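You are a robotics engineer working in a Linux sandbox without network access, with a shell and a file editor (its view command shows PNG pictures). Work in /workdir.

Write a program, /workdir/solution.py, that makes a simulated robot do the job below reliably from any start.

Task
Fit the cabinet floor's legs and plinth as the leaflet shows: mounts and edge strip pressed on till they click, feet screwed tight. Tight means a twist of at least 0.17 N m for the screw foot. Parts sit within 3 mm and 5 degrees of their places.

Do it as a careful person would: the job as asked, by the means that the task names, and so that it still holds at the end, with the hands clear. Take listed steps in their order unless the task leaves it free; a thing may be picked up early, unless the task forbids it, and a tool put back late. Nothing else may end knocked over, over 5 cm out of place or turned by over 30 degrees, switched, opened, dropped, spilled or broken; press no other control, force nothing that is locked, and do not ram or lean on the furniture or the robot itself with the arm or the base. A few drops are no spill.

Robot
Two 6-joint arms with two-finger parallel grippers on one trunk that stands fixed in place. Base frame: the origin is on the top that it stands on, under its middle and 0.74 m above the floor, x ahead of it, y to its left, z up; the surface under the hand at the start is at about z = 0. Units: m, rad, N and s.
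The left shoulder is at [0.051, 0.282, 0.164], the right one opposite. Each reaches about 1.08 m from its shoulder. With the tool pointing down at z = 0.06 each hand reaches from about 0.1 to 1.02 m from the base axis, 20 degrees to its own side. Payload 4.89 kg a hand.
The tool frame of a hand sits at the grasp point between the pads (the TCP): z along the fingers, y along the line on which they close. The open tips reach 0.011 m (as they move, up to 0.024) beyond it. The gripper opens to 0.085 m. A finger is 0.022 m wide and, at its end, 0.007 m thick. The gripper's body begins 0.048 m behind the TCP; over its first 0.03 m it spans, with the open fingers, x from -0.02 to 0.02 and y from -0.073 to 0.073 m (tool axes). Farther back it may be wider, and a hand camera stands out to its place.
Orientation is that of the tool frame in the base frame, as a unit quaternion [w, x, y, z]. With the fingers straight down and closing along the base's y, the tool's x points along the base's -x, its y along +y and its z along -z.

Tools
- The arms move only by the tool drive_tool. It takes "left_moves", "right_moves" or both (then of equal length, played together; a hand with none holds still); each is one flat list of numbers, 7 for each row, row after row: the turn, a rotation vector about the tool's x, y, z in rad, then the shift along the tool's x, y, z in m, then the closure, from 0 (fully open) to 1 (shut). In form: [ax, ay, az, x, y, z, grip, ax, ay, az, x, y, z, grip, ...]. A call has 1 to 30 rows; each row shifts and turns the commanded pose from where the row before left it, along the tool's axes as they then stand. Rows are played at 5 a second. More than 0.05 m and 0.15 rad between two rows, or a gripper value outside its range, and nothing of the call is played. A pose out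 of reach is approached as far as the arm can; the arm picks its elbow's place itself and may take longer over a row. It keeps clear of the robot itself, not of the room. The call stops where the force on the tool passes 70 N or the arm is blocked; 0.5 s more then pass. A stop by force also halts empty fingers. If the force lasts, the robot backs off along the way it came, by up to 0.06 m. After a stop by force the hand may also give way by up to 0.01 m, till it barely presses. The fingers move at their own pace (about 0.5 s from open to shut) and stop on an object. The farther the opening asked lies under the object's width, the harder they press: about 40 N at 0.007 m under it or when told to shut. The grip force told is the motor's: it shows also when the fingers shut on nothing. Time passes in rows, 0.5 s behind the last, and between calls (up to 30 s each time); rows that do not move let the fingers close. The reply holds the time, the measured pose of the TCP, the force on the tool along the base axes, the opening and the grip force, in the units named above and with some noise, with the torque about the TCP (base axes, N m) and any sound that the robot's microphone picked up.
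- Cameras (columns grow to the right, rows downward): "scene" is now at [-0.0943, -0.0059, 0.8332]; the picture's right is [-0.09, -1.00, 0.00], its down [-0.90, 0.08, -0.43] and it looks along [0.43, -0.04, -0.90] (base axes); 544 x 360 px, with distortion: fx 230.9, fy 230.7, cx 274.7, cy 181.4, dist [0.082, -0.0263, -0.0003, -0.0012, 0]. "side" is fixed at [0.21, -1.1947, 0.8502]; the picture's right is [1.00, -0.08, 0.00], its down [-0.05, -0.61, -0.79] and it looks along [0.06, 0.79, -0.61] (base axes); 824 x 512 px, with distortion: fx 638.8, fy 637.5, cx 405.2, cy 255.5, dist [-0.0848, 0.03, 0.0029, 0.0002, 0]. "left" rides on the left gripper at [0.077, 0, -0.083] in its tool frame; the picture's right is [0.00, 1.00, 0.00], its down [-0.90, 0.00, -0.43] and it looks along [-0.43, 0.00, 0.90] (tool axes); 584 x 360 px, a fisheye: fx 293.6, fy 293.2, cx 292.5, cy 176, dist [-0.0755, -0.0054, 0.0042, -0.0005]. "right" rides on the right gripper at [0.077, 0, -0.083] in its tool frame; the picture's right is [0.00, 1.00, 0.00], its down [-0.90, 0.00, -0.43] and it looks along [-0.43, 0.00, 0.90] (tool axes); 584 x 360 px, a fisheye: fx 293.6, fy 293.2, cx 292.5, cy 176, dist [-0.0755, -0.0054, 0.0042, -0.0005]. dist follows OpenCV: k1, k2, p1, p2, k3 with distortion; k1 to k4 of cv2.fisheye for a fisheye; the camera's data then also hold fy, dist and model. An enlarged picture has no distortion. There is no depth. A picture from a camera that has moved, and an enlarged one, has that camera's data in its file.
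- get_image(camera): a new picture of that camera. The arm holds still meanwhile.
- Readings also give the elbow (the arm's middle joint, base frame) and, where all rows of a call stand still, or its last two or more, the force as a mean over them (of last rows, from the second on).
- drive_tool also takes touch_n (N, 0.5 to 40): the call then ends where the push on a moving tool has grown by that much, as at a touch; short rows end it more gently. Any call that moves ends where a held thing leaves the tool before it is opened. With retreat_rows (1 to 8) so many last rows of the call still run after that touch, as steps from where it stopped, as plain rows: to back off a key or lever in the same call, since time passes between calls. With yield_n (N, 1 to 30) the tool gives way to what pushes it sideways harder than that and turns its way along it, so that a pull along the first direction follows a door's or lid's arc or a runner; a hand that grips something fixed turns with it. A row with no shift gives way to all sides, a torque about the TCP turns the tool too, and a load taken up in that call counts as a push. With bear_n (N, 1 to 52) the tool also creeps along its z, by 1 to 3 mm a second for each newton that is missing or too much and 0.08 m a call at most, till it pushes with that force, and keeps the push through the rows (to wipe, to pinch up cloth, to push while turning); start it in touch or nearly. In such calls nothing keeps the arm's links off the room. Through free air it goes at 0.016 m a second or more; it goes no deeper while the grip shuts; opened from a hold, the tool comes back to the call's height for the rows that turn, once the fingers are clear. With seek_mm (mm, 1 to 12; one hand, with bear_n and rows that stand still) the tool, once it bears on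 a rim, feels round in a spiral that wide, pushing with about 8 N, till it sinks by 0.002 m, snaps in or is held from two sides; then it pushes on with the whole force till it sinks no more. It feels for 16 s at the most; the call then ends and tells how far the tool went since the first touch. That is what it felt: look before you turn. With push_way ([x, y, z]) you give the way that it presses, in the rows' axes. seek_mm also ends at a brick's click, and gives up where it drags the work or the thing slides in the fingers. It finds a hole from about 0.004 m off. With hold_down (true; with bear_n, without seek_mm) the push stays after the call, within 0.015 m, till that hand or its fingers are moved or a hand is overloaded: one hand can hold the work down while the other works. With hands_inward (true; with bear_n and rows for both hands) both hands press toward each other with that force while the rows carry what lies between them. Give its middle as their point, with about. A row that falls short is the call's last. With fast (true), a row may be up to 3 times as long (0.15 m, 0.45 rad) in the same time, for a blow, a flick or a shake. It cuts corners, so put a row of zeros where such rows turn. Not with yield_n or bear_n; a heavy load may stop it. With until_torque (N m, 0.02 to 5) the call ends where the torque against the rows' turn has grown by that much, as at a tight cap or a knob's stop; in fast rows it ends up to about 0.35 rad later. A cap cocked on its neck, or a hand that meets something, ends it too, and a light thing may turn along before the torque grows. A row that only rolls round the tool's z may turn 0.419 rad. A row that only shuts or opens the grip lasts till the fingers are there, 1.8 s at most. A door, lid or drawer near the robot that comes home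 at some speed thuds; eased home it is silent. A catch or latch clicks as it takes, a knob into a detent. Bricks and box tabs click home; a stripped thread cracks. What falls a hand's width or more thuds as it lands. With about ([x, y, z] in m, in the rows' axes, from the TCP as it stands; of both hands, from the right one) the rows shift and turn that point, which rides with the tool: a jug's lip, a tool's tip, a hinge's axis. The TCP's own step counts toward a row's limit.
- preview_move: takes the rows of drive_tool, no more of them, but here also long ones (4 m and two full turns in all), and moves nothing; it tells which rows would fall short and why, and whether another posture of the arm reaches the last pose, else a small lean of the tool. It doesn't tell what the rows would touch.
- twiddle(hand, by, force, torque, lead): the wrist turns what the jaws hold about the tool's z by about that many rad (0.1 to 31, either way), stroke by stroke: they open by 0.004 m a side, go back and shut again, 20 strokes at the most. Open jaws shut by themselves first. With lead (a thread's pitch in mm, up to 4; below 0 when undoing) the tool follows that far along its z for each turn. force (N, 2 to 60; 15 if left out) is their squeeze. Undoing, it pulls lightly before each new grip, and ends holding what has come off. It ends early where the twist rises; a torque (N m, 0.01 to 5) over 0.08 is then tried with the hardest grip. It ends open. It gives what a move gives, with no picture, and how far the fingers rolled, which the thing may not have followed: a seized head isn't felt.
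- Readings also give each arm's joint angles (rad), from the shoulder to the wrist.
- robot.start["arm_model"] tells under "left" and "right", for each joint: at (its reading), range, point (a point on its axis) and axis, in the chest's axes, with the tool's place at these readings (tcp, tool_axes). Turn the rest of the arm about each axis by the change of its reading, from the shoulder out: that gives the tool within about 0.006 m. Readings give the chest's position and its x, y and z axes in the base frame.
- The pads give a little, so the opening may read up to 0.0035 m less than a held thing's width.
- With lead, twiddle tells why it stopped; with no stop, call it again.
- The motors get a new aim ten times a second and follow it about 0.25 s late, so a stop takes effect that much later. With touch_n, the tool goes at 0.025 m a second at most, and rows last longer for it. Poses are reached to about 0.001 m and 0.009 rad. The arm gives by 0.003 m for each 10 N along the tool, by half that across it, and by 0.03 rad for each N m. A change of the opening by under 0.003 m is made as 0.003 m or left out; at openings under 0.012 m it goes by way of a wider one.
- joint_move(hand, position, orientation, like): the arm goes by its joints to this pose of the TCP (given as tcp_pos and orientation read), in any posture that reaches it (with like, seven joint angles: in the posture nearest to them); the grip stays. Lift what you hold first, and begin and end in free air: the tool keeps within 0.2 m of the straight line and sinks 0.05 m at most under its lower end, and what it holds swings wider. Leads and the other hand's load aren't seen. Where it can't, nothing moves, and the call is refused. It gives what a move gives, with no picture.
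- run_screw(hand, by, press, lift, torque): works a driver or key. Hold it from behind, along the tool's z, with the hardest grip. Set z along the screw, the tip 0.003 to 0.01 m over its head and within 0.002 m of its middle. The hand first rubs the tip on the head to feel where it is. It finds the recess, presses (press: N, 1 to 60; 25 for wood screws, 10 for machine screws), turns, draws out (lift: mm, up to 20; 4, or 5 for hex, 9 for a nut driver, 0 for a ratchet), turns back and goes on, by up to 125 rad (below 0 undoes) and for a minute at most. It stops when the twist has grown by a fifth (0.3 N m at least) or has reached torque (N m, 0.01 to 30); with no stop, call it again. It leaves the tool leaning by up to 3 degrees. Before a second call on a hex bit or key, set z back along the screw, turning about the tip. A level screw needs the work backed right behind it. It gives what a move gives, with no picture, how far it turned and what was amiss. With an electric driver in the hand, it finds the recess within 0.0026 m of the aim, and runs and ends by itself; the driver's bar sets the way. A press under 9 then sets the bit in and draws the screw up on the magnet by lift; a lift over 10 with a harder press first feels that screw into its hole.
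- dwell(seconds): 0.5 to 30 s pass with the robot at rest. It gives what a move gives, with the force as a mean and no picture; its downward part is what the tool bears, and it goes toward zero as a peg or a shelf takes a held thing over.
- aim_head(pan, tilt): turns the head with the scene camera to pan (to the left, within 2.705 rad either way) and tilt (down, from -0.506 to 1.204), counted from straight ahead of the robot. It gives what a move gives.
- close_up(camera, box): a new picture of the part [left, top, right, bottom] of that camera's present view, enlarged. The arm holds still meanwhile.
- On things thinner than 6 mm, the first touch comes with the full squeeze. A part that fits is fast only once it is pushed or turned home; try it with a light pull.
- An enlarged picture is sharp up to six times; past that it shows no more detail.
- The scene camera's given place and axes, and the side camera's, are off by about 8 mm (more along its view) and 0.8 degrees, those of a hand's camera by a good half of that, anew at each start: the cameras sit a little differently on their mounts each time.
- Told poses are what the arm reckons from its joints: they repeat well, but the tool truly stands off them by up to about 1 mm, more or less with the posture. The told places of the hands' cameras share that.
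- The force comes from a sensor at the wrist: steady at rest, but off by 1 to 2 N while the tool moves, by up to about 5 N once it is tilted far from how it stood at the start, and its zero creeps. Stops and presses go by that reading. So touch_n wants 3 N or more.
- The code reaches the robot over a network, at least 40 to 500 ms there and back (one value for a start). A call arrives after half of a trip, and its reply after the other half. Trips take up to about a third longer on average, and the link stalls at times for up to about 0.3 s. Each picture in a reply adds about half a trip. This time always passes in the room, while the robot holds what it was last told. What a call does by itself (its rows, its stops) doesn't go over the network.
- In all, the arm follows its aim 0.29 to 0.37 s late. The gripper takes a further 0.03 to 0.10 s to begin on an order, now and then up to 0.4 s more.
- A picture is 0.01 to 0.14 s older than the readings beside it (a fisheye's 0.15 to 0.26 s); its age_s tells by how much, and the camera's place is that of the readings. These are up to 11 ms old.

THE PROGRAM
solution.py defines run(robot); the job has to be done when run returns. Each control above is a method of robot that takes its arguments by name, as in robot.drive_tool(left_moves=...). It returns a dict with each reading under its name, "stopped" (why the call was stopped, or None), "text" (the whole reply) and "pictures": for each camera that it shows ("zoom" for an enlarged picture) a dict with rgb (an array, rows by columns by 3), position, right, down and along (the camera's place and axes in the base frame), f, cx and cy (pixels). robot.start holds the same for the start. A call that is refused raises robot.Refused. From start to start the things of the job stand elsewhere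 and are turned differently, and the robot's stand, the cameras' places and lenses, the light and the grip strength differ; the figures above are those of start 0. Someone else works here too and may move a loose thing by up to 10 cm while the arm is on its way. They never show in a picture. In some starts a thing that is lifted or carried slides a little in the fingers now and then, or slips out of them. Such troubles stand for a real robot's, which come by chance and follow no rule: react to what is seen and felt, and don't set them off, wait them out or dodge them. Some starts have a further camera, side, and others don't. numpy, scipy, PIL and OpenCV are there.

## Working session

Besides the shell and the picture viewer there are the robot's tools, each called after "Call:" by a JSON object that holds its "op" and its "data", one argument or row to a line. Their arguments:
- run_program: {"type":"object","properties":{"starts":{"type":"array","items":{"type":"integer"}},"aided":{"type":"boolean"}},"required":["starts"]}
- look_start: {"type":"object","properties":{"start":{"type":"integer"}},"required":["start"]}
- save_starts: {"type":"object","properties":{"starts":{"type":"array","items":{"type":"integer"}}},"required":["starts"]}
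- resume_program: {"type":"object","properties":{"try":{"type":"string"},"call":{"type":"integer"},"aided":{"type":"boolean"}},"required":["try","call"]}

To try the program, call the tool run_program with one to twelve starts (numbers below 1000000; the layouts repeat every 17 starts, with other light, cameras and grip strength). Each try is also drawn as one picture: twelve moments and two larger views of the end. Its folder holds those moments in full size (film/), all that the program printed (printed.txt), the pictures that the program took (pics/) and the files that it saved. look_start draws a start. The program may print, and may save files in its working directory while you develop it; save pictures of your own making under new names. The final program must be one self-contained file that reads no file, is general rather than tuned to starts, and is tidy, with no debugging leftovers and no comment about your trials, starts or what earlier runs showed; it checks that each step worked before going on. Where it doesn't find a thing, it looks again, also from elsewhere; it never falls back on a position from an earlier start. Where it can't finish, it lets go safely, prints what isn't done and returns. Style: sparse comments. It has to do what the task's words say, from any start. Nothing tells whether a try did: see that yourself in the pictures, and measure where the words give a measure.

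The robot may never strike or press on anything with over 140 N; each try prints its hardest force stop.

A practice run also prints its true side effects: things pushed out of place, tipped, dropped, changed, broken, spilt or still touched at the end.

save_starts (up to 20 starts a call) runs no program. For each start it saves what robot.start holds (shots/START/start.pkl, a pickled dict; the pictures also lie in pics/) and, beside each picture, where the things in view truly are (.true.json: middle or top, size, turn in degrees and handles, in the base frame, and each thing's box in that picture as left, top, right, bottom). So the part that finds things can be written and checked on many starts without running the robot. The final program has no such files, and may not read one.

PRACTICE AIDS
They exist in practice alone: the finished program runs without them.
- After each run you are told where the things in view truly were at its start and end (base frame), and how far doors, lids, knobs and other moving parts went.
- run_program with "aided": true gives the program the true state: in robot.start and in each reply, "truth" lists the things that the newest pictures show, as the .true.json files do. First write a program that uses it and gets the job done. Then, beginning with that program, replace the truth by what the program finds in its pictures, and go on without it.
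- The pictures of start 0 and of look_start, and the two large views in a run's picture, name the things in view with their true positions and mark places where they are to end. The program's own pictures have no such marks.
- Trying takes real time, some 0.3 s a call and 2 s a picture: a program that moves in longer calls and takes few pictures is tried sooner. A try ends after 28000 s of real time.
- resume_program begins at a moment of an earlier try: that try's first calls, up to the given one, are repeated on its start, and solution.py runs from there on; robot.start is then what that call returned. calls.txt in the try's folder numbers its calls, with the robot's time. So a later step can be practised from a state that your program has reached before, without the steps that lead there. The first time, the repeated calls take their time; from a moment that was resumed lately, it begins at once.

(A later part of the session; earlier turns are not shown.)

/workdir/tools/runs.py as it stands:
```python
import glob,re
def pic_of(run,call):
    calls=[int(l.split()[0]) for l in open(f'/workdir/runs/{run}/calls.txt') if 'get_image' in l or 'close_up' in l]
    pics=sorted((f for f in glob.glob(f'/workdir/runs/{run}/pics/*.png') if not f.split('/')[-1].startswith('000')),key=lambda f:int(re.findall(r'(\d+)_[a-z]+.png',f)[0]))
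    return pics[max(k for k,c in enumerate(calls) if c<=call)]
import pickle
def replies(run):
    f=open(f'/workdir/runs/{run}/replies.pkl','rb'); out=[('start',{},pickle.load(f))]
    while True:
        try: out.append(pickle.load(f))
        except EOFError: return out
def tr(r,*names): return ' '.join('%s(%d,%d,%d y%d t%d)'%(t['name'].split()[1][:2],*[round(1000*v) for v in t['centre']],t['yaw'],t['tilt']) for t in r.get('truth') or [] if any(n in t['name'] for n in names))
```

```bash
cd /workdir && cat tools/lf.sh; n=$(grep -n "TRIED palm" runs/032_start5/log.txt | head -1 | cut -d: -f1); sed -n "$((n-32)),$((n))p" runs/032_start5/log.txt | cut -c1-210
```

```text
#!/bin/bash
# lf.sh RUN FROM TO [grep -v pattern]
awk -v a=$2 -v b=$3 '{n=substr($2,2)+0} n>=a && n<=b' /workdir/runs/$1/log.txt | grep -v -E "${4:-@@@}" | sed -E "s/stopped in row ([0-9]+) \([a-z]+ hand\): (.{0,28}).*/STOP\1 \2/; s/ +/ /g; s/'//g; s/, /,/g; s/until_torque: 0.16//; s/ q5 [-0-9.]+//" | cut -c1-${W:-170}
  707 #316      r {'until_torque': 0.16, 'bear_n': 4, 'yield_n': 2} 21 p (380.9,-55.2,113.2) F [0.7, 1.0, 1.4] T [-0.13, 0.01, 0.03] gap 0.0517 q5 2.278  
  710 #317      r {'until_torque': 0.16, 'bear_n': 4, 'yield_n': 2} 9 p (381.0,-55.2,112.7) F [-0.5, 0.4, 3.4] T [-0.1, 0.0, 0.05] gap 0.0517 q5 2.965  
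  712 #318 > stroke (0.4,-0.1,-11.0) F [0.  0.  0.4] T [ 0.01 -0.01  0.02] loose 0 pops 3
  720 #322 > regrip (0.5,-0.3,-11.2) F [0.  0.6 0.6] T [-0.1   0.03  0.  ] loose 0 pops 3
  724 #323      r {'until_torque': 0.16, 'bear_n': 4, 'yield_n': 2} 30 p (381.1,-55.5,112.0) F [-0.5, 0.0, 0.9] T [0.0, -0.08, -0.18] gap 0.0517 q5 -2.066  stopped in row 13 (right hand): the torque grew by the
  725 #324      r {'bear_n': 10} 4 p (381.1,-55.4,112.0) F [-2.7, -1.9, 10.7] T [-0.06, 0.02, 0.22] gap 0.0517 q5 -2.042  
  727 #325      r {'bear_n': 10} 4 p (381.1,-55.4,112.0) F [-2.5, -1.3, 10.7] T [-0.15, 0.05, 0.24] gap 0.0517 q5 -2.004  
  729 #326      r {'bear_n': 10} 4 p (381.1,-55.4,111.9) F [-2.6, -1.3, 10.6] T [-0.15, 0.03, 0.27] gap 0.0517 q5 -1.958  
  731 #327      r {'bear_n': 2, 'yield_n': 2} 5 p (381.0,-55.4,112.0) F [-0.5, 0.6, 0.5] T [-0.1, -0.08, 0.05] gap 0.0517 q5 -1.96  
  735 #330 follow_panel True err (-0.0,-0.2,-0.5) yaw -0.3 tilt 0.4/0 at (329.0,49.7,20.5) -90.3 
  735 #330 > DONE [(41, -1.0)] (0.0,0.0,0.0) F [-0.3  0.3 -0.5] T [-0.05 -0.03 -0.01] loose 0 pops 3
  735 #330 fill ======== foot True loose 0 
  740 #332 follow_panel True err (0.4,-0.8,-0.8) yaw -0.2 tilt 0.3/0 at (329.5,49.2,20.2) -90.2 
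  746 #334      r {'touch_n': 6} 13 p (382.6,153.4,111.5) F [-0.7, 0.4, 0.6] T [-0.04, -0.11, 0.02] gap 0.0664 q5 0.058  
  747 #335      r {} 1 p (382.1,154.1,112.2) F [-1.1, 0.3, 3.0] T [0.01, 0.01, 0.01] gap 0.0508 q5 0.058 HEARD pop 
  751 #337      r {'bear_n': 2, 'yield_n': 1} 6 p (382.3,154.1,113.6) F [0.0, 1.5, 0.5] T [-0.03, -0.04, 0.01] gap 0.0508 q5 0.058  
  755 #340 follow_panel True err (0.5,-0.7,-0.5) yaw -0.4 tilt 0.2/0 at (329.6,49.4,20.5) -90.4 
  755 #340 > PROVOKED [(42, -1.0)] (0.0,0.0,0.0) F [ 0.6 -0.2 -0.6] T [ 0.04  0.1  -0.01] loose 1 pops 4
  758 #342 follow_panel True err (0.4,-0.5,-0.3) yaw -0.3 tilt 0.3/0 at (329.4,49.5,20.7) -90.3 
  764 #344      r {'touch_n': 6} 13 p (382.0,154.6,112.5) F [-0.1, 0.0, 0.2] T [0.02, -0.02, 0.03] gap 0.0655 q5 0.052  
  770 #347      r {'touch_n': 4} 11 p (382.1,154.9,72.8) F [-0.5, 0.0, 0.7] T [0.01, -0.06, 0.03] gap 0.0655 q5 0.051  
  773 #349 >   lifted (-0.2,0.0,2.5) F [-0.1  0.5 -0.6] T [-0.09 -0.04 -0.01] loose 1 pops 4
  776 #350      r {'bear_n': 6, 'yield_n': 1} 6 p (382.2,154.8,73.4) F [-1.5, 1.5, 5.6] T [-0.05, -0.01, 0.03] gap 0.0592 q5 0.049  
  776 #350 >   press 6 (0.1,0.0,0.3) F [-1.4  1.5  5.4] T [-0.07  0.01  0.  ] loose 1 pops 4
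  778 #351      r {'bear_n': 12, 'yield_n': 1} 6 p (382.0,154.8,73.3) F [0.0, 1.0, 11.0] T [-0.08, 0.06, 0.03] gap 0.0592 q5 0.051  
  778 #351 >   press 12 (-0.1,0.0,0.2) F [ 0.1  1.  10.8] T [-0.1   0.08  0.  ] loose 1 pops 4
  780 #352      r {'bear_n': 18, 'yield_n': 1} 6 p (382.3,154.8,73.1) F [-0.9, -0.6, 19.8] T [-0.18, 0.07, 0.02] gap 0.0592 q5 0.049  
  780 #352 >   press 18 (0.2,0.0,0.0) F [-0.8 -0.6 19.6] T [-0.2   0.09 -0.01] loose 1 pops 4
  782 #353      r {'bear_n': 24, 'yield_n': 1} 6 p (382.2,154.7,72.1) F [-0.3, 1.1, 24.8] T [-0.06, 0.02, 0.01] gap 0.0592 q5 0.051 HEARD snap 
  782 #353 >   press 24 (0.1,-0.1,-1.0) F [-0.2  1.1 24.6] T [-0.08  0.04 -0.02] loose 0 pops 4
  784 #354      r {'bear_n': 2, 'yield_n': 1} 6 p (382.2,154.7,72.2) F [-0.5, -0.3, 2.5] T [-0.09, -0.01, 0.01] gap 0.0589 q5 0.051  
  788 #357 follow_panel True err (0.5,-0.6,-0.4) yaw -0.3 tilt 0.4/0 at (329.5,49.5,20.6) -90.3 
  788 #357 > TRIED palm [(41, -1.0)] (0.0,0.0,0.0) F [-0.3 -0.2 -0.4] T [ 0.03 -0.02 -0.04] loose 0 pops 4
```

```bash
cd /workdir && cat src/h_robot.py
```

```text
# ---------------------------------------------------------------- moving the hands

class Setback(Exception):
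    """A step went wrong; the job can go on after a fresh look."""


class NoWay(Setback):
    pass


GIVE = np.array([0.00015, 0.00015, 0.0003])
POST = [capsule((0, 0, 0), (-0.1, 0, 0.85), 0.048), capsule((0, 0, 0), (0, 0, 0.06), 0.058)]
ROOM = POST + [box(3, 3, (-1, 0)), box((-1, -0.38), 3, (0, 2))]


class Hand(Arm):
    def __init__(self, side, robot, state):
        super().__init__(side, state)
        self.side, self.robot, self.state = side, robot, state
        self.eye, self.opening = Eye(), FULL_GAP
        self.load = self.hold = self.origin = self.other = self.aim = self.exit = None
        self.tare, self.failures = np.zeros((2, 3)), []
        self.offset = state["pictures"][side]["position"] - (self.T @ CAMERA)[:3, 3]

    def reading(self, name):
        return np.array(self.state[f"{self.side}_{name}"], float)

    @property
    def T(self):
        return pose(Rotation.from_quat(np.roll(self.reading("orientation"), -1)).as_matrix(), self.reading("tcp_pos"))

    @property
    def q(self):
        return np.delete(self.reading("joint angles"), 2)

    @property
    def gap(self):
        return float(self.reading("finger_gap"))

    def balls(self):
        if self.load:
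            return np.vstack([hand_balls(self.gap), self.load.kind.balls(self.hold)])
        return hand_balls(self.opening)

    def occupied(self, q):
        """The solids of the arm and of what it holds."""
        return self.body(q) + ([s.at(self.tool(q) @ self.hold) for s in self.load.kind.solids] if self.load else [])

    def base(self):
        return [capsule(self.shoulder * (1, 1, 0.1), self.shoulder + 0.012 * Z, 0.076)]

    def listen(self, reply):
        """Counts the sounds of push fits: a part snaps or clicks as it takes and pops as it comes loose."""
        words = re.findall(r"[a-z]+", str(reply.get("heard") or ""))
        self.state["snaps"] += words.count("snap") + words.count("click")
        self.state["pops"] += words.count("pop")
        return reply

    def rows(self, steps, **options):
        """Plays turns and shifts in the tool's axes; returns why they were cut short, if they were."""
        grip = float(np.clip(1 - self.opening / FULL_GAP, 0, 1))
        for first in range(0, len(steps), 30):
            moves = [float(v) for step in steps[first:first + 30] for v in (*step, grip)]
            reply = self.listen(self.robot.drive_tool(**{self.side + "_moves": moves}, **options))
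            self.state.update(reply)
            if self.load:
                self.load.T = self.T @ self.hold
            if reply["stopped"]:
                return reply["stopped"]
        return None

    def play(self, poses, rest=0, **options):
        steps = [inv(a) @ b for a, b in zip([self.T] + poses, poses)]
        return self.rows([(*rotvec(s[:3, :3]), *s[:3, 3]) for s in steps] + [np.zeros(6)] * rest, **options)

    def follow(self, poses, rest=2):
        stopped = self.play(poses, rest)
        if stopped:
            raise Setback(f"the {self.side} arm was held up ({stopped})")

    def move(self, T, step=0.03, rest=2):
        self.follow(line(self.T, T, step, 0.12), rest)

    def feel(self, T, force=5, step=0.004):
        """Goes straight toward a pose and tells whether something was touched on the way."""
        return bool(self.play(line(self.T, T, step, 0.05), touch_n=force))

    def roll(self, angle, step=0.41, rest=0, **options):
        n = math.ceil(abs(angle) / step)
        return self.rows([(0, 0, angle / max(n, 1), 0, 0, 0)] * n + [np.zeros(6)] * rest, **options)

    def grip(self, opening, rows=1):
        self.opening = min(opening, FULL_GAP)
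        self.rows([np.zeros(6)] * rows)

    def leave(self):
        """Backs out of a tight place."""
        way_out, self.exit = self.exit, None
        self.follow(line(self.T, way_out, 0.02, 0.12))

    def dropped(self):
        return self.gap < self.opening + 0.002

    def push(self):
        """The force on the tool, in its own axes."""
        return self.T[:3, :3].T @ (self.reading("force") - self.tare[0])

    def press(self, force, way, rows=5, **options):
        return self.rows([np.zeros(6)] * rows, bear_n=force, push_way=(self.T[:3, :3].T @ way).tolist(), **options)

    def zero(self):
        self.tare = np.array([self.reading("force"), self.reading("torque")])

    def twist(self):
        """The torque against a roll of the tool."""
        return (self.tare[1] - self.reading("torque")) @ self.T[:3, 2]

    def relax(self):
        """Takes back the arm's spring, so that the hand stays where it is but no longer pushes."""
        for _ in range(3):
            if np.linalg.norm(self.push()) < 3:
                break
            self.rows([(0, 0, 0, *self.push() * GIVE / 2)] * 2 + [np.zeros(6)] * 2)

    def shape(self, own):
        """Capsules that cover the arm in a picture, its own camera's or the other's."""
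        T, links = self.links(self.q)
        balls = [b for b in hand_balls(self.gap) if b[0] < 0.04 or not own] if own or self.load else ROUGH_HAND
        return ([capsule(a[0], b[0], 0.85 * r) for a, b, r in links[:6 if own else None]]
                + [capsule(self.shoulder * (1, 1, 0.05), self.shoulder, 0.07)]
                + [Solid(self.T @ shift(*b[:3]), (0, 0, 0), grow=b[3]) for b in balls])

    def picture(self):
        """A view taken at rest, placed where the arm's own readings put the camera."""
        for _ in range(3):
            picture = self.listen(self.robot.get_image(camera=self.side))["pictures"][self.side]
            picture = dict(picture, position=picture["position"] - self.offset)
            view = View(picture, self.eye, POST + self.shape(True) + self.other.shape(False))
            dist, angle = apart(view.told, self.T @ CAMERA)
            if dist < 0.0012 and angle < 0.006:
                break
            self.rows([np.zeros(6)] * 2)
        return view


def look_turns():
    ways = [-Z] + [math.sin(lean) * heading(k * math.pi / 4) - math.cos(lean) * Z for lean in (0.42, 0.8) for k in range(8)]
    return np.array([frame(way, np.cross(way, X + 0.1 * Y)) @ rot(Z * k * math.pi / 4) for way in ways for k in range(8)])


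LOOK_TURNS = look_turns()


class Rig:
    """Both arms among the things on the bench."""

    def __init__(self, robot):
        self.state = dict(robot.start, snaps=0, pops=0)
        self.hands = [Hand(side, robot, self.state) for side in ("left", "right")]
        self.hands[0].other, self.hands[1].other = self.hands[::-1]
        self.things, self.fixtures, self.views = [], [], []

    def solids(self, hand, but=()):
        things = [t for t in self.things if t not in but and t is not hand.load]
        return ROOM + self.fixtures + hand.other.base() + [s for t in things for s in t.solids()]

    def blockers(self, but=()):
        return [s for t in self.things if t not in but for s in t.solids()]

    def drive(self, hand, q):
        if np.abs(q - hand.q).max() < 0.01:
            return True
        path = hand.route(hand.q, q, self.solids(hand) + hand.other.occupied(hand.other.q), hand.balls())
        if path:
            hand.follow(hand.trace(path))
        return bool(path)

    def park(self, hand, taken=()):
        """Folds an arm up, clear of the solids that are given."""
        parks = np.array([(turn, lift, bend, lift + bend, math.pi / 2, np.clip(hand.q[5], -1.6, 1.6))
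                          for lift, bend in ((-0.7, 1.75), (-0.3, 1.5)) for turn in np.arange(-1.8, 1.7, 0.3)])
        solids = self.solids(hand)
        room = hand.clearance(parks, solids + list(taken) + hand.other.occupied(hand.other.q), hand.balls())
        parks = parks[(room > 0.025) & (parks[:, 0] >= hand.low[0])]
        effort = np.abs(parks[:, 0] - hand.q[0]) + 0.7 * np.abs(parks[:, 0] + 0.5) + parks[:, 1]
        sweeps = hand.q + (parks[:, None] - hand.q) * np.linspace(0.2, 1, 9)[:, None]
        sweeps[..., 1:] = parks[:, None, 1:]
        blocked = hand.clearance(sweeps.reshape(-1, 6), solids, hand.balls()).reshape(-1, 9).min(1) < 0
        return any(self.drive(hand, parks[k]) for k in np.argsort(effort + 10 * blocked)[:4])

    def make_room(self, hand, postures, may_stay=True):
        """Gets the other arm clear of these postures."""
        other, taken = hand.other, [s for q in postures for s in hand.occupied(q)]
        if other.load:
            return hand.clearance(postures, other.occupied(other.q), hand.balls()).min() > 0.02
        return may_stay and other.clearance(other.q, taken, other.balls())[0] > 0.025 or self.park(other, taken)

    def travel(self, hand, q, later=()):
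        needed = [q, *later]
        for second_try in False, True:
            if second_try and not self.park(hand):
                break
            between = [hand.q + (q - hand.q) * t for t in (0.3, 0.5, 0.7)]
            if self.make_room(hand, needed + between) or self.make_room(hand, needed):
                if self.drive(hand, q) or self.make_room(hand, needed, False) and self.drive(hand, q):
                    return
        raise NoWay(f"the {hand.side} arm found no free way")

    def vantages(self, hand, point, distance, solids, turns=LOOK_TURNS, lowest=0.55):
        """Free postures whose camera faces a point, with the camera's direction from the point."""
        T = np.tile(np.eye(4), (len(turns), 1, 1))
        back = -turns @ CAMERA[:3, 2]
        T[:, :3, :3], T[:, :3, 3] = turns, point + distance * back - turns @ CAMERA[:3, 3]
        q = hand.solve(T)
        free = (hand.clearance(q, solids, hand.balls()) > 0.018) & (back[:, 2] > lowest)
        return q[free], back[free]

    def look(self, point, distance, hands=None, unlike=(), but=(), turns=LOOK_TURNS):
        """A picture of a point from the handiest free place, if possible not from where other views were taken."""
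        options = []
        for hand in hands or self.hands:
            solids = self.solids(hand) + (hand.other.occupied(hand.other.q) if hand.other.load else [])
            for far in distance, distance + 0.08:
                for q, back in zip(*self.vantages(hand, point, far, solids, turns)):
                    near = min([angle_between(back, v.T[:3, 3] - point) for v in unlike], default=1)
                    effort = np.abs((q - hand.q) * (1, 1, 0.8, 0.6, 0.6, 0.5)).sum()
                    options.append((effort + 8 * (far - distance) + 8 * max(0.6 - near, 0) + 3 * (1 - back[2]), hand, q))
        tries = 0
        for _, hand, q in sorted(options, key=lambda o: o[0]):
            around = point + ring(0.02, 0.015, 4)
            camera = (hand.tool(q) @ CAMERA)[:3, 3]
            screens = self.solids(hand, but) + hand.body(q, False)[:6] + hand.other.body(hand.other.q)[:99 if hand.other.load else 0]
            if hidden(around, camera, screens).sum() > 1:
                continue
            try:
                self.travel(hand, q)
                return self.note(hand.picture())
            except NoWay:
                tries += 1
                if tries > 2:
                    break
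        return None

    def go(self, hand, T, later=()):
        postures = hand.solve([T, *later])
        if np.isnan(postures).any():
            raise NoWay(f"a pose is out of the {hand.side} arm's reach")
        self.travel(hand, postures[0], postures[1:])

    def note(self, view):
        self.views.append(view)
        return view
```

```bash
cd /workdir; cat src/k_carry.py
```

```text
# ---------------------------------------------------------------- picking up and setting down

SQUEEZE = 0.008
IN_HAND = np.array([0.01, 0.08, 0.08, 0.003, 0.003, 0.0005])


class Carrier(Planner):
    def __init__(self, robot):
        super().__init__(robot)
        self.last_seen = {}

    def lose(self, thing, where):
        self.things.remove(thing)
        self.last_seen[thing.kind], self.views = where * (1, 1, 0), []

    def inspect(self, thing, view):
        """Checks a resting thing against a new picture and corrects its pose."""
        known = [t for t in self.things if t is not thing]
        seen = alone = refine(thing, [view], self.top, known)
        if thing.views:
            seen = refine(thing, [view] + thing.views[:4], self.top, known)
        if seen is alone or seen.score < SURE - 0.07 or seen.backing < max(0.5, alone.backing - 0.12):
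            if alone.score < SURE:
                return self.review(thing, [view])
            seen = alone
        thing.T, thing.views = seen.T, seen.views

    def review(self, thing, views):
        """Works out afresh, from two close views, how a thing lies."""
        for _ in range(2 - len(views)):
            views += filter(None, [self.look(thing.centre(), 0.17 + thing.kind.radius, unlike=views, but=[thing])])
        seen = identify(thing.kind, views, self.top, [t for t in self.things if t is not thing], thing.T)
        if seen.score < SURE - 0.1:
            self.lose(thing, thing.centre())
            raise Setback(f"a {thing.kind.name} is not where it was")
        thing.T, thing.views = seen.T, seen.views

    def fits(self, hand, T, but):
        return hand.clearance(hand.solve(T), self.solids(hand, but), hand_balls(hand.gap))[0] > -0.0005

    def take(self, move):
        """Picks a thing up; False if it lies otherwise than the move was planned for."""
        hand, thing = move.hand, move.thing
        planned = thing.T @ move.grasp
        stand_off = planned @ shift(z=-STAND_OFF), [planned, moved(planned, Z * LIFT)]
        hand.opening, hand.aim = move.opening, planned
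        self.go(hand, *stand_off)
        self.inspect(thing, hand.picture())
        T = thing.T @ move.grasp
        dist, angle = apart(planned, T)
        if dist > 0.012 or angle > 0.2 or not self.fits(hand, T, [thing]):
            hand.aim = None
            return False
        self.go(hand, *stand_off)
        self.views, thing.views = [], []
        self.close_on(hand, thing, T, move.width)
        hand.load, hand.origin, hand.aim, hand.exit = thing, thing.T, move.target @ move.grasp, moved(T, Z * LIFT)
        hand.leave()
        return True

    def close_on(self, hand, thing, T, width):
        """Moves in from a stand-off and grips."""
        hand.exit, opening = hand.T, hand.opening
        hand.move(T @ shift(z=-0.05))
        if hand.feel(T, 6) and apart(hand.T, T)[0] > 0.002:
            raise Setback(f"the fingers met something on the way to a {thing.kind.name}")
        hand.zero()
        hand.grip(width - SQUEEZE)
        if abs(hand.gap - width + 0.001) > 0.0035:
            hand.grip(opening)
            raise Setback(f"a {thing.kind.name} was not gripped well")
        hand.hold = inv(hand.T) @ thing.T

    def watch(self, hand):
        """The hands that see a held thing, once the other one has gone to see it from the side."""
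        other, thing = hand.other, hand.load
        postures = hand.solve([hand.T, hand.exit, hand.T @ shift(z=-STAND_OFF), moved(hand.T, Z * -0.04)])
        solids = self.solids(other) + [s for q in postures if not np.isnan(q[0]) for s in hand.occupied(q)]
        screens = self.solids(other, [thing]) + hand.shape(False)
        pts = apply(thing.T, np.vstack(thing.kind.corners))
        pts, options = pts[::1 + len(pts) // 20], []
        for extra in 0, 0.08, 0.16:
            q, back = self.vantages(other, thing.centre(), 0.21 + 0.7 * thing.kind.radius + extra, solids, lowest=0.3)
            cameras = other.links(q)[0] @ CAMERA
            unseen = hidden(np.tile(pts, (len(q), 1)), np.repeat(cameras[:, :3, 3], len(pts), 0), screens)
            ahead = (pts - cameras[:, None, :3, 3]) @ cameras[:, :3, :3]
            unseen = (unseen.reshape(-1, len(pts)) | (ahead[..., 1] > 0.15 * ahead[..., 2])).mean(1)
            effort = np.abs((q - other.q) * (1, 1, 0.8, 0.6, 0.6, 0.5)).sum(1)
            options += zip(6 * unseen - 3 * np.abs(back @ hand.T[:3, 1]) + 0.1 * effort + 8 * extra, q)
        return [hand] + [other] * any(self.drive(other, q) for _, q in sorted(options, key=lambda o: o[0])[:3])

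    def check_hold(self, hand, views):
        """Measures how the thing sits between the fingers, in which it may have turned or slid down."""
        thing, T = hand.load, hand.T
        if hand.dropped():
            raise Setback(f"a {thing.kind.name} slipped out")
        axes, long = frame(T[:3, 1], thing.T[:3, 2] + 0.01 * T[:3, 2]), thing.kind.radius > 0.1
        spread, turn = ([0.01, 0.03, 0.04, 0.001, 0.002, 0.0005], 0.05) if long else (IN_HAND, 0.2)
        down = T[:3, :3].T @ -Z * (1, 0, 1)
        blockers, best = self.blockers([thing]), (0.35, thing.T)
        for angle, drop in [(a, d) for a in (0, turn, -turn) for d in (0, 0.006, -0.006, 0.012)]:
            trial = Thing(thing.kind, T @ pose(rot(Y * angle), drop * down) @ hand.hold)
            score = support(fit([trial], views, blockers, spread, 0.005, axes))
            best = max(best, (score - 0.05 * bool(angle) - 14 * abs(drop), trial.T), key=lambda b: b[0])
            if best[0] > 0.7:
                break
        thing.T, hand.hold = best[1], inv(T) @ best[1]
        return best[0]

    def let_go(self, hand):
        hand.grip(hand.opening + SQUEEZE + 0.01, 2)
        hand.load, hand.aim, hand.exit = None, None, hand.T @ shift(z=-STAND_OFF)
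        hand.leave()

    def set_down(self, hand, target):
        thing, T = hand.load, target @ inv(hand.hold)
        self.go(hand, moved(T, Z * LIFT), [T])
        self.check_hold(hand, [hand.picture()])
        T = target @ inv(hand.hold)
        if not self.fits(hand, T, []):
            T = moved(hand.T, Z * -LIFT)
        hand.exit = hand.T
        hand.move(moved(T, Z * 0.03))
        hand.zero()
        hand.feel(moved(T, Z * -0.006), 4, 0.003)
        hand.relax()
        self.let_go(hand)
        thing.T = moved(target, (thing.centre() - apply(target, thing.kind.middle)) * (1, 1, 0))
        self.inspect(thing, self.note(hand.picture()))

    def recover(self):
        """Brings the hands back into free air, empty."""
        for hand in self.hands:
            if hand.aim is not None:
                hand.failures, hand.aim = hand.failures + [hand.aim], None
            if hand.load and hand.dropped():
                self.lose(hand.load, hand.T[:3, 3])
                hand.load = None
            if not hand.load and hand.gap > hand.opening + 0.0015:
                hand.grip(hand.gap + 0.008, 2)
            if hand.exit is not None:
                hand.relax()
                hand.leave()
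        for hand in self.hands:
            if hand.load:
                self.set_down(hand, self.refuge(hand))

    def refuge(self, hand):
        """A pose on the bench in which the hand can leave what it holds; failing that, the one it came from."""
        kind = hand.load.kind
        poses = self.free_poses(hand.load, kind.stable if kind.radius > 0.05 else kind.rests[:5]) + [hand.origin]
        T = np.array(poses) @ inv(hand.hold)
        cost = awkwardness(T) + self.tightness(hand, T, LIFT, self.solids(hand), hand.gap + 0.008)
        cost[-1] = -1 if kind is BOARD else min(cost[-1], 99)
        return poses[cost.argmin()]
```

```bash
cd /workdir && cat src/j_plan.py
```

```text
# ---------------------------------------------------------------- choosing grasps

class Grasps:
    """Tool poses in a thing's frame, all of one width, that keep the hand off the rest of the thing."""

    def __init__(self, kind, width, specs, axes=np.eye(3), seats=True):
        poses, costs = [], []
        for point, across, lean, depth, cost in specs:
            closing = heading(math.radians(across))
            closing, approach = axes @ closing, axes @ rot(closing * math.radians(lean)) @ -Z
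            for flip in 1, -1:
                poses.append(pose(frame(approach, flip * closing), point - approach * (tip_reach(width) - depth)))
                costs.append(cost)
        T, keep = np.array(poses), True
        for back, spare in (0, 0.003), (0.012, 0.006), (0.024, 0.006), (0.04, 0.006):
            balls = hand_balls(width + spare)
            pts = (balls[:, :3] - back * Z) @ T[:, :3, :3].transpose(0, 2, 1) + T[:, None, :3, 3]
            keep &= gaps(kind.solids, pts, balls[:, 3], 0.002).min(1) > 0
        self.width, self.T, self.cost, self.seats = width, T[keep], np.array(costs)[keep], seats


def corner_drop(lean, depth=0.009):
    """How far a leaning fingertip's corner lies beyond the point that is gripped."""
    return depth * abs(math.cos(math.radians(lean))) + 0.011 * abs(math.sin(math.radians(lean)))


def grasp_table():
    """Grasps by kind; those that cannot seat a part only serve to get it out of a tight place."""
    around, skew = range(0, 360, 10), lambda a: abs(math.sin(math.radians(a)))
    along = [(x, lean) for x in np.arange(-0.12, 0.13, 0.03) for lean in (0, 20, -20, 35, -35, 50, -50)]
    on_tube = (0.022, 0.009, 0), (0.034, 0.009, 0.1), (0.043, 0.009, 0.3), (0.02, 0.005, 0.4), (0.034, 0.005, 0.5)
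    return {
        MOUNT: [Grasps(MOUNT, 0.034, [((0, 0, 0.0055 + corner_drop(lean)), a, lean, 0.009, 0.3 * skew(a))
                                      for a in around for lean in (0, 15, 28, 38, 46, 54, 62)]),
                Grasps(MOUNT, 0.034, [((0, 0, z), a, lean, depth, cost + 0.5 * skew(a)) for a in around
                                      for lean in range(65, 150, 10) for z, depth, cost in on_tube], seats=False),
                Grasps(MOUNT, 0.058, [((0, y, z), a, lean, 0.005, 1) for a in (0, 180) for lean in range(35, 160, 10)
                                      for y in (-0.008, 0, 0.008) for z in (-0.002, 0.006)], seats=False),
                Grasps(MOUNT, 0.061, [((x, 0, 0.0195), 90, lean, 0.007, 1.5) for x in (-0.0145, 0.0145)
                                      for lean in range(0, 360, 10)], tipped(90), False)],
        CLIP: [Grasps(CLIP, 0.044, [((0, 0, min(0.004 + corner_drop(lean), 0.016)), a, lean, 0.009, 0.2 * skew(a))
                                    for a in around for lean in (0, 15, 30, 40, 50)]),
               Grasps(CLIP, 0.044, [((0, 0, 0.011), a, lean, 0.005, 0.5) for a in around
                                    for lean in range(60, 181, 15)], seats=False),
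               Grasps(CLIP, 0.0715, [((0, -0.0138, 0.016), a, lean, 0.007, 0.8) for a in (90, 270)
                                     for lean in range(0, 181, 15)], seats=False),
               Grasps(CLIP, 0.024, [((0, y, 0.018), a, lean, 0.007, 1) for a in (0, 180) for y in (-0.038, -0.052)
                                    for lean in range(0, 181, 15)], seats=False)],
        FOOT: [Grasps(FOOT, 0.0516, [((0, 0, 0.05), a, lean, 0.013, 0.6 * (lean > 0)) for a in around
                                     for lean in (0, 20, 35, 50)]),
               Grasps(FOOT, 0.034, [((0, 0, 0.039 - corner_drop(lean)), a, lean, 0.009, 0.5) for a in around
                                    for lean in (60, 75, 90, 105, 120, 130, 140, 160, 180)], seats=False)],
        BOARD: [Grasps(BOARD, 0.012, [((x, 0, 0.064), 90, lean, 0.012, 12 * abs(x)) for x, lean in along])],
        STRIP: [Grasps(STRIP, 0.0188, [((x, 0, 0.0035 + corner_drop(lean, 0.006)), 90, lean, 0.006, 12 * abs(x))
                                      for x, lean in along]),
                Grasps(STRIP, 0.0188, [((x, 0, 0.0075), 90, lean, 0.003, 1 + 12 * abs(x)) for x in (-0.06, 0, 0.06)
                                      for lean in range(120, 250, 20)], seats=False)],
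    }


class Move:
    """One carry: a hand takes a thing in a grasp and brings it to a target pose."""

    def __init__(self, cost, hand, thing, grasp, width, opening, target):
        self.cost, self.hand, self.thing, self.grasp = cost, hand, thing, grasp
        self.width, self.opening, self.target, self.final = width, opening, target, True


def awkwardness(T):
    """Grows as the tool leans and as its camera sinks to the bench."""
    lean = np.arccos(np.clip(-T[..., 2, 2], -1, 1))
    return lean ** 2 + 1.2 * np.maximum(0.45 - T[..., 2, :3] @ unit(CAMERA[:3, 3]), 0) + np.where(lean > 1.15, np.inf, 0)


STAND_OFF, LIFT = 0.07, 0.08


class Planner(Bench):
    def __init__(self, robot):
        super().__init__(robot)
        self.grasps = grasp_table()

    def tightness(self, hand, T, rise, solids, opening):
        """A cost for each tool pose, from the room along the ways in and up; infinite where there is none."""
        balls, first = hand_balls(opening), hand.solve(T)
        least = np.where(np.isnan(first[:, 0]), -1, 0.012)
        for back, up in (0, 0), (0.02, 0), (0, 0.025), (0.045, 0), (0, rise / 2), (STAND_OFF, 0), (0, rise):
            live = np.flatnonzero(least > 0.0015)
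            P = T[live].copy()
            P[:, :3, 3] += up * Z - back * P[:, :3, 2]
            q = hand.solve(P)
            free = hand.clearance(q, solids, balls, 0.012)
            least[live] = np.minimum(least[live], np.where(np.abs(q - first[live]).max(1) < 1, free, -1))
        return np.where(least > 0.0015, 0.003 / np.maximum(least, 0.0015), np.inf)

    def holds(self, hand, thing, family, poses, costs, rise, spare=0.008):
        """Adds to each grasp's cost that of holding the thing so at each pose; only the cheapest are checked."""
        T = np.array(poses)[:, None] @ family.T
        cost = costs + awkwardness(T)
        for failure in hand.failures:
            alike = (T[..., :3, :3] * failure[:3, :3]).sum((-1, -2)) > 2.8
            cost += 1.5 * (alike & (np.linalg.norm(T[..., :3, 3] - failure[:3, 3], axis=-1) < 0.02))
        live = np.isfinite(cost)
        q = hand.solve(T[live])
        effort = 0.03 * np.abs(q - hand.q).sum(1) + 0.1 * (3 - hand.sign * q[:, 5]) * (thing.kind is FOOT and rise > LIFT)
        cost[live] += np.nan_to_num(effort, nan=np.inf)
        cost[cost.argsort(1).argsort(1) >= max(900 // len(T), 5)] = np.inf
        live = np.isfinite(cost)
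        cost[live] += self.tightness(hand, T[live], rise, self.solids(hand, [thing]), family.width + spare)
        return cost

    def families(self, thing, seating):
        return [(hand, family) for hand in self.hands for family in self.grasps[thing.kind] if family.seats or not seating]

    def moves(self, thing, targets, rise, seating):
        """For each target pose, the best way to carry the thing there in one grasp, or None."""
        best, spares = [None] * len(targets), (0.014, 0.007)
        for hand, family in self.families(thing, seating):
            picks = np.vstack([self.holds(hand, thing, family, [thing.T], family.cost + 0.006 / s, LIFT, s) for s in spares])
            costs = self.holds(hand, thing, family, targets, picks.min(0), rise)
            for n, (k, cost) in enumerate(zip(costs.argmin(1), costs.min(1))):
                if cost < (best[n].cost if best[n] else np.inf):
                    opening = family.width + spares[picks[:, k].argmin()]
                    best[n] = Move(cost, hand, thing, family.T[k], family.width, opening, targets[n])
        return best

    def free_poses(self, thing, rests):
        """Poses in which a thing would lie clear of all else on the bench, at the roomiest places."""
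        grid, size = level_grid((0.42, 0, 0.012), 0.02, (12, 34)).reshape(-1, 3), thing.kind.radius
        solids = self.blockers([thing]) + self.fixtures + [s for hand in self.hands for s in hand.base()]
        room = np.minimum(gaps(solids, grid, most=0.12), -self.top.distance(grid) - 0.03)
        worth, poses = np.where(room > min(size, 0.05) + 0.015, room + 0.1 - 0.05 * np.abs(grid[:, 1]), -1), []
        while len(poses) < 72 * len(rests) and worth.max() > 0:
            spot = grid[worth.argmax()]
            worth[np.linalg.norm(grid - spot, axis=1) < 0.12] = -1
            for T in (moved(spin(k * math.pi / 6) @ rest, spot * (1, 1, 0)) for rest in rests for k in range(12)):
                pts = thing.kind.balls(T)[:, :3]
                if size < 0.05 or min(gaps(solids, pts).min(), -self.top.distance(pts).max() - 0.01) > 0.02:
                    poses.append(T)
        return poses

    def detour(self, thing, targets, rise):
        """A move that sets the thing down elsewhere, from where it is easier to carry to a target."""
        poses = self.free_poses(thing, thing.kind.stable)
        moves = [m for m in self.moves(thing, poses, LIFT, False) if m] if poses else []
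        if not moves:
            return None
        onward = np.array([20 - 5 * m.target[2, 2] for m in moves])
        for hand, family in self.families(thing, True) if targets else []:
            costs = self.holds(hand, thing, family, targets, family.cost + 0.4, rise).min(0)
            onward = np.minimum(onward, self.holds(hand, thing, family, [m.target for m in moves], costs, LIFT, 0.014).min(1))
        for move, rest in zip(moves, onward):
            move.cost, move.final = move.cost + rest, False
        return min(moves, key=lambda m: m.cost)

    def plan(self, things, targets, rise):
        """The next move toward bringing one of the things to one of the targets."""
        moves = [m for thing in things for m in self.moves(thing, targets, rise, True) if m]
        for thing in things:
            if min([m.cost for m in moves if m.final] + [m.cost - 3 for m in moves if not m.final], default=9) > 3.5:
                moves += filter(None, [self.detour(thing, targets, rise)])
        return min(moves, key=lambda m: m.cost, default=None)
```

```bash
cd /workdir && cat exp/dbg.py && cat tools/ed.py && cat tools/past.py && cat tools/show.py
```

```text
# ================================================================ development only
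import time, traceback, pickle
LOG = open('log.txt', 'w')
def log(*a): print('%5.0f' % Spy.now, '#%d' % Spy.calls, *a, file=LOG, flush=True)
mm = lambda v: '(' + ','.join('%.1f' % (1000 * x) for x in np.atleast_1d(v)) + ')'
dg = lambda a: '%.1f' % math.degrees(a)
NAMES = {'panel': 'cabinet', 'mount': 'leg mount', 'clip': 'plinth clip', 'foot': 'screw foot', 'board': 'plinth board', 'strip': 'plinth edge'}
REC = open('replies.pkl', 'wb')
def bare(r): return {**r, 'pictures': {k: {a: b for a, b in p.items() if a != 'rgb'} for k, p in (r.get('pictures') or {}).items()}}
class Spy:
    now, calls, truth, last = 0.0, 0, [], ''
    def __init__(s, r): s.r, s.start, s.Refused = r, r.start, r.Refused
    def __getattr__(s, name):
        def call(**kw):
            out = getattr(s.r, name)(**kw); Spy.calls += 1; Spy.now = out.get('time', Spy.now)
            if name == 'get_image': Spy.truth = (Spy.truth if Spy.last == name else []) + (out.get('truth') or [])
            Spy.last = name; pickle.dump((name, kw, bare(out)), REC); REC.flush()
            if name == 'get_image' and out.get('heard'): log('     HEARD', out['heard'])
            if name == 'drive_tool':
                side = 'left' if 'left_moves' in kw else 'right'; opt = {k: v for k, v in kw.items() if 'moves' not in k and k != 'push_way'}
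                if out.get('heard') or opt or out['stopped']:
                    log('    ', side[0], opt, len(kw[side + '_moves']) // 7, 'p', mm(out[side + '_tcp_pos']), 'F', out[side + '_force'], 'T', out[side + '_torque'], 'gap', out[side + '_finger_gap'], 'q5', out[side + '_joint angles'][6], 'HEARD ' + str(out['heard']) if out.get('heard') else '', (out['stopped'] or '')[:110])
            return out
        return call
def err(t):
    c = [u for u in Spy.truth if u['name'].startswith(NAMES.get(t.kind.name, '?'))]
    if not c: return 'at ' + mm(t.centre())
    u = min(c, key=lambda u: np.linalg.norm(u['centre'] - t.centre()))
    T = flat_pose(0, 0, 0, math.radians(u['yaw'])) @ pose(tipped(u.get('tilt', 0)))
    yaw = wrap(yaw_of(t.T) - math.radians(u['yaw']), math.pi) if t.kind.period else 0
    return 'err %s yaw %s tilt %s/%s' % (mm(t.centre() - u['centre']), dg(yaw), dg(angle_between(t.T[:3, 2], Z)), u.get('tilt', 0))
def spy(cls, name, show):
    old = getattr(cls, name)
    def new(s, *a, **k):
        t = time.process_time()
        try: out = old(s, *a, **k)
        except Setback as e: log(name, 'SETBACK', e); raise
        text = show(s, out, *a, **k)
        if text: log(name, text, '[%.1fs]' % (time.process_time() - t) if time.process_time() - t > 2 else '')
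        return out
    setattr(cls, name, new)
ln = lambda T: round(math.degrees(angle_between(T[:3, 2], -Z)))
spy(Job, 'survey', lambda s, o: ' '.join('%s%d%s' % (t.kind.name[:2], 100 * t.score, mm(t.centre()).replace('.0', '')) for t in s.things))
spy(Job, 'next_move', lambda s, m, *a: 'NONE' if not m else '%s %s %s cost %.1f w%d lean %d,%d %s to %s' % (m.hand.side, m.thing.kind.name, mm(m.thing.centre()), m.cost, 1000 * m.width, ln(m.thing.T @ m.grasp), ln(m.target @ m.grasp), 'FINAL' if m.final else 'detour', mm(m.target[:3, 3])))
spy(Job, 'inspect', lambda s, o, t, v: err(t))
spy(Job, 'take', lambda s, o, m: '%s gap %.1f' % (o, 1000 * m.hand.gap))
spy(Job, 'check_hold', lambda s, o, h, v: '%.2f %s hold %s' % (o, err(h.load), mm(inv(h.hold)[:3, 3])))
spy(Job, 'follow_panel', lambda s, o, v: '%s %s at %s %s' % (o, err(s.panel), mm(s.panel.T[:3, 3]), dg(yaw_of(s.panel.T))))
spy(Job, 'track_plinth', lambda s, o, v: '%.2f %s off %s lean %s' % (o, err(s.slots[-2].part), mm(s.slots[-2].place[:3, 3] - PLINTH), dg(-math.asin(s.slots[-2].place[1, 2]))))
spy(Job, 'relatch', lambda s, o, slot: '%s loose %d' % (mm(slot.part.centre()), s.unsnapped()))
spy(Job, 'press_strip', lambda s, o: 'loose %d' % s.unsnapped())
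spy(Job, 'lower', lambda s, o, *a: mm(o))
spy(Job, 'search', lambda s, o, k, *a, **kw: '' if o and not a else '%s %s' % (k.name, o))
spy(Job, 'look', lambda s, o, p, *a, **k: '%s %s' % (mm(p), bool(o)))
spy(Job, 'watch', lambda s, o, h: 'none' if len(o) < 2 else 'from %s in tool' % mm(inv(h.T)[:3, :3] @ ((o[1].T @ CAMERA)[:3, 3] - h.load.centre())))
spy(Job, 'stroke', lambda s, o, h, slot, a: '%s turned %.1f' % (o, slot.turned))
for _n in 'click_in', 'slide_on', 'drop_in', 'cap': spy(Job, _n, lambda s, o, h, slot: '%s h %s' % (o, mm(s.height(h, slot))))
def checkpoint(s):
    sol = lambda o: (o.T, o.half, o.corner, o.grow)
    pickle.dump(dict(things=[(t.kind.name.upper(), t.T, t.score) for t in s.things], top=sol(s.top), fixtures=[sol(f) for f in s.fixtures],
        slots=[(s.things.index(k.part) if k.part else None, k.place, k.done, k.turned) for k in s.slots], start=FIRST,
        hands=[(h.eye.T, h.eye.tone, h.opening, None) for h in s.hands], state=bare(s.state), calls=Spy.calls), open('ck_%d.pkl' % Spy.calls, 'wb'))
def restore(s, ck):
    s.things = [Thing(globals()[k], T, sc) for k, T, sc in ck['things']]; s.panel = s.of(PANEL)[0]
    s.top, s.fixtures = Solid(*ck['top']), [Solid(*f) for f in ck['fixtures']]; s.state.update(ck['state']); Spy.calls = ck['calls']
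    for k, (i, k.place, k.done, k.turned) in ((k, v) for k, v in zip(s.slots, ck['slots'])): k.part = None if i is None else s.things[i]
    if 'home' in ck: s.state.update(snaps=ck['home'], pops=0)
    for h, v in zip(s.hands, ck['hands']): h.eye.T, h.eye.tone, h.opening, _ = v
spy(Job, 'fill', lambda s, o, slot: '======== %s %s loose %d' % (slot.kind.name, o, s.unsnapped()))
def truth_line(): 
    seen = {}
    for t in Spy.truth:
        if any(k in t['name'] for k in ('clip', 'board', 'panel', 'mount', 'strip')): seen[(t['name'].split()[1][:2], *[round(1000 * v) for v in t['centre']])] = t['tilt']
    return ' '.join('%s(%d,%d,%d t%d)' % (*k, v) for k, v in seen.items())
spy(Job, 'check', lambda s, o, slot: checkpoint(s) or '')
spy(Job, 'true_up', lambda s, o: '%s %s' % (s.upright, truth_line()))
spy(Job, 'straighten', lambda s, o, h: 'F %s h %s' % (np.round(s.panel.T[:3, :3].T @ (h.reading('force') - h.tare[0]), 1), mm((inv(s.panel.T) @ h.T @ h.hold)[:3, 3] - PLINTH)))
spy(Job, 'review', lambda s, o, t, v: err(t))
spy(Job, 'track', lambda s, o, v: '')
spy(Job, 'screw', lambda s, o, v: '')
spy(Job, 'finish', lambda s, o: 'loose %d' % s.unsnapped())
spy(Job, 'recover', lambda s, o: '')
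spy(Job, 'seat', lambda s, o, *a: '')
_run = run
def run(robot):
    global FIRST
    robot = Spy(robot); FIRST = robot.start
    if robot.start.get('time', 0) > 1:
        ck = pickle.load(open(open('/workdir/exp/resume.txt').read().strip(), 'rb')); FIRST = robot.start = ck['start']
        Job.survey = lambda s: restore(s, ck); _c = Job.check; c0 = ck['calls']
        Job.check = lambda s, slot: Spy.calls > c0 and _c(s, slot)
    pickle.dump(bare(robot.start), REC)
    try: _run(robot)
    except Exception: log(traceback.format_exc()); print(traceback.format_exc()[-600:])
    log('cpu', time.process_time())
def sub(f, a, b, n=1):
    f = '/workdir/' + f
    s = open(f).read(); assert s.count(a) >= 1, (f, a); open(f, 'w').write(s.replace(a, b, n))
def swap(f, name, new, indent='    '):
    """replace a whole def by new text"""
    import re
    f = '/workdir/' + f; s = open(f).read()
    m = re.search(r'^%sdef %s\(.*?(?=^\n*(?:%s\S|\S)(?<!\)))' % (indent, name, indent), s, re.S | re.M)
    lines = s.split('\n'); i = next(k for k, l in enumerate(lines) if l.startswith('%sdef %s(' % (indent, name)))
    j = i + 1
    while j < len(lines) and (not lines[j].strip() or lines[j].startswith(indent + ' ')): j += 1
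    while not lines[j - 1].strip(): j -= 1
    if not new.strip(): j += 1
    open(f, 'w').write('\n'.join(lines[:i] + (new.strip('\n').split('\n') if new.strip() else []) + lines[j:]))
"""job_at(run, call): the program's model at the last checkpoint before a call; view_at(job, call): that call's picture."""
import sys,glob,os; sys.path[:0]=['/workdir/tools']
from dev import *
import build as _b; NS=_b.load(); globals().update(NS)
from runs import replies, pic_of
import dev; dev.__dict__.update(NS); KINDS.update({k:NS[v.name.upper()] for k,v in KINDS.items()})
class Fake:
    Refused=Exception
    def __init__(s,R): s.start=R[0][2]
def job_at(run,call):
    R=replies(run); s=Job(Fake(R)); s.R,s.run=R,run
    cks=[int(f.split('_')[-1][:-4]) for f in glob.glob(f'/workdir/runs/{run}/ck_*.pkl')]
    ck=pickle.load(open(f'/workdir/runs/{run}/ck_{max([c for c in cks if c<=call] or [min(cks)])}.pkl','rb'))
    s.things=[Thing(NS[k],T,sc) for k,T,sc in ck['things']]; s.panel=s.of(PANEL)[0]
    s.top,s.fixtures=Solid(*ck['top']),[Solid(*f) for f in ck['fixtures']]
    for k,(i,k.place,k.done,k.turned) in ((k,v) for k,v in zip(s.slots,ck['slots'])): k.part=None if i is None else s.things[i]
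    for h,v in zip(s.hands,ck['hands']): h.eye.T,h.eye.tone,h.opening,_=v
    goto(s,call); return s
def goto(s,call):
    for n,kw,o in s.R[max(1,call-30):call+1]:
        if n!='get_image': s.state.update(o)
def view_at(s,call):
    goto(s,call); n,kw,o=s.R[call]; assert n=='get_image',call
    h=s.hands[kw['camera']=='right']; p=dict(o['pictures'][h.side]); p['rgb']=cv2.imread(pic_of(s.run,call))[:,:,::-1]; p['position']=p['position']-h.offset
    return View(p,h.eye,POST+h.shape(True)+h.other.shape(False))
def truth_at(s,call,kind):
    for c in range(call,0,-1):
        t=[t for t in true_things(s.R[c][2].get('truth') or []) if t.kind is kind]
        if t: return t
def images(s,a,b): return [c for c in range(a,b+1) if s.R[c][0]=='get_image']
def save(ims,cols=3,size=(584,360),names=None):
    if os.path.exists('/workdir/v/a.png'): os.remove('/workdir/v/a.png')
    mont(ims,'/workdir/v/a.png',cols,size,names)
import sys; sys.path.insert(0,'/workdir/tools')
import cv2, os
from runs import pic_of
from mont import mont
# show.py RUN:CALL ...
args=[a.split(':') for a in sys.argv[1:]]
ims=[cv2.imread(pic_of(r,int(c))) for r,c in args]
if os.path.exists('/workdir/v/a.png'): os.remove('/workdir/v/a.png')
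mont(ims,'/workdir/v/a.png',cols=min(3,len(ims)) if len(ims)!=4 else 2,names=[r[4:]+' '+c for r,c in args],rgb=False)
```

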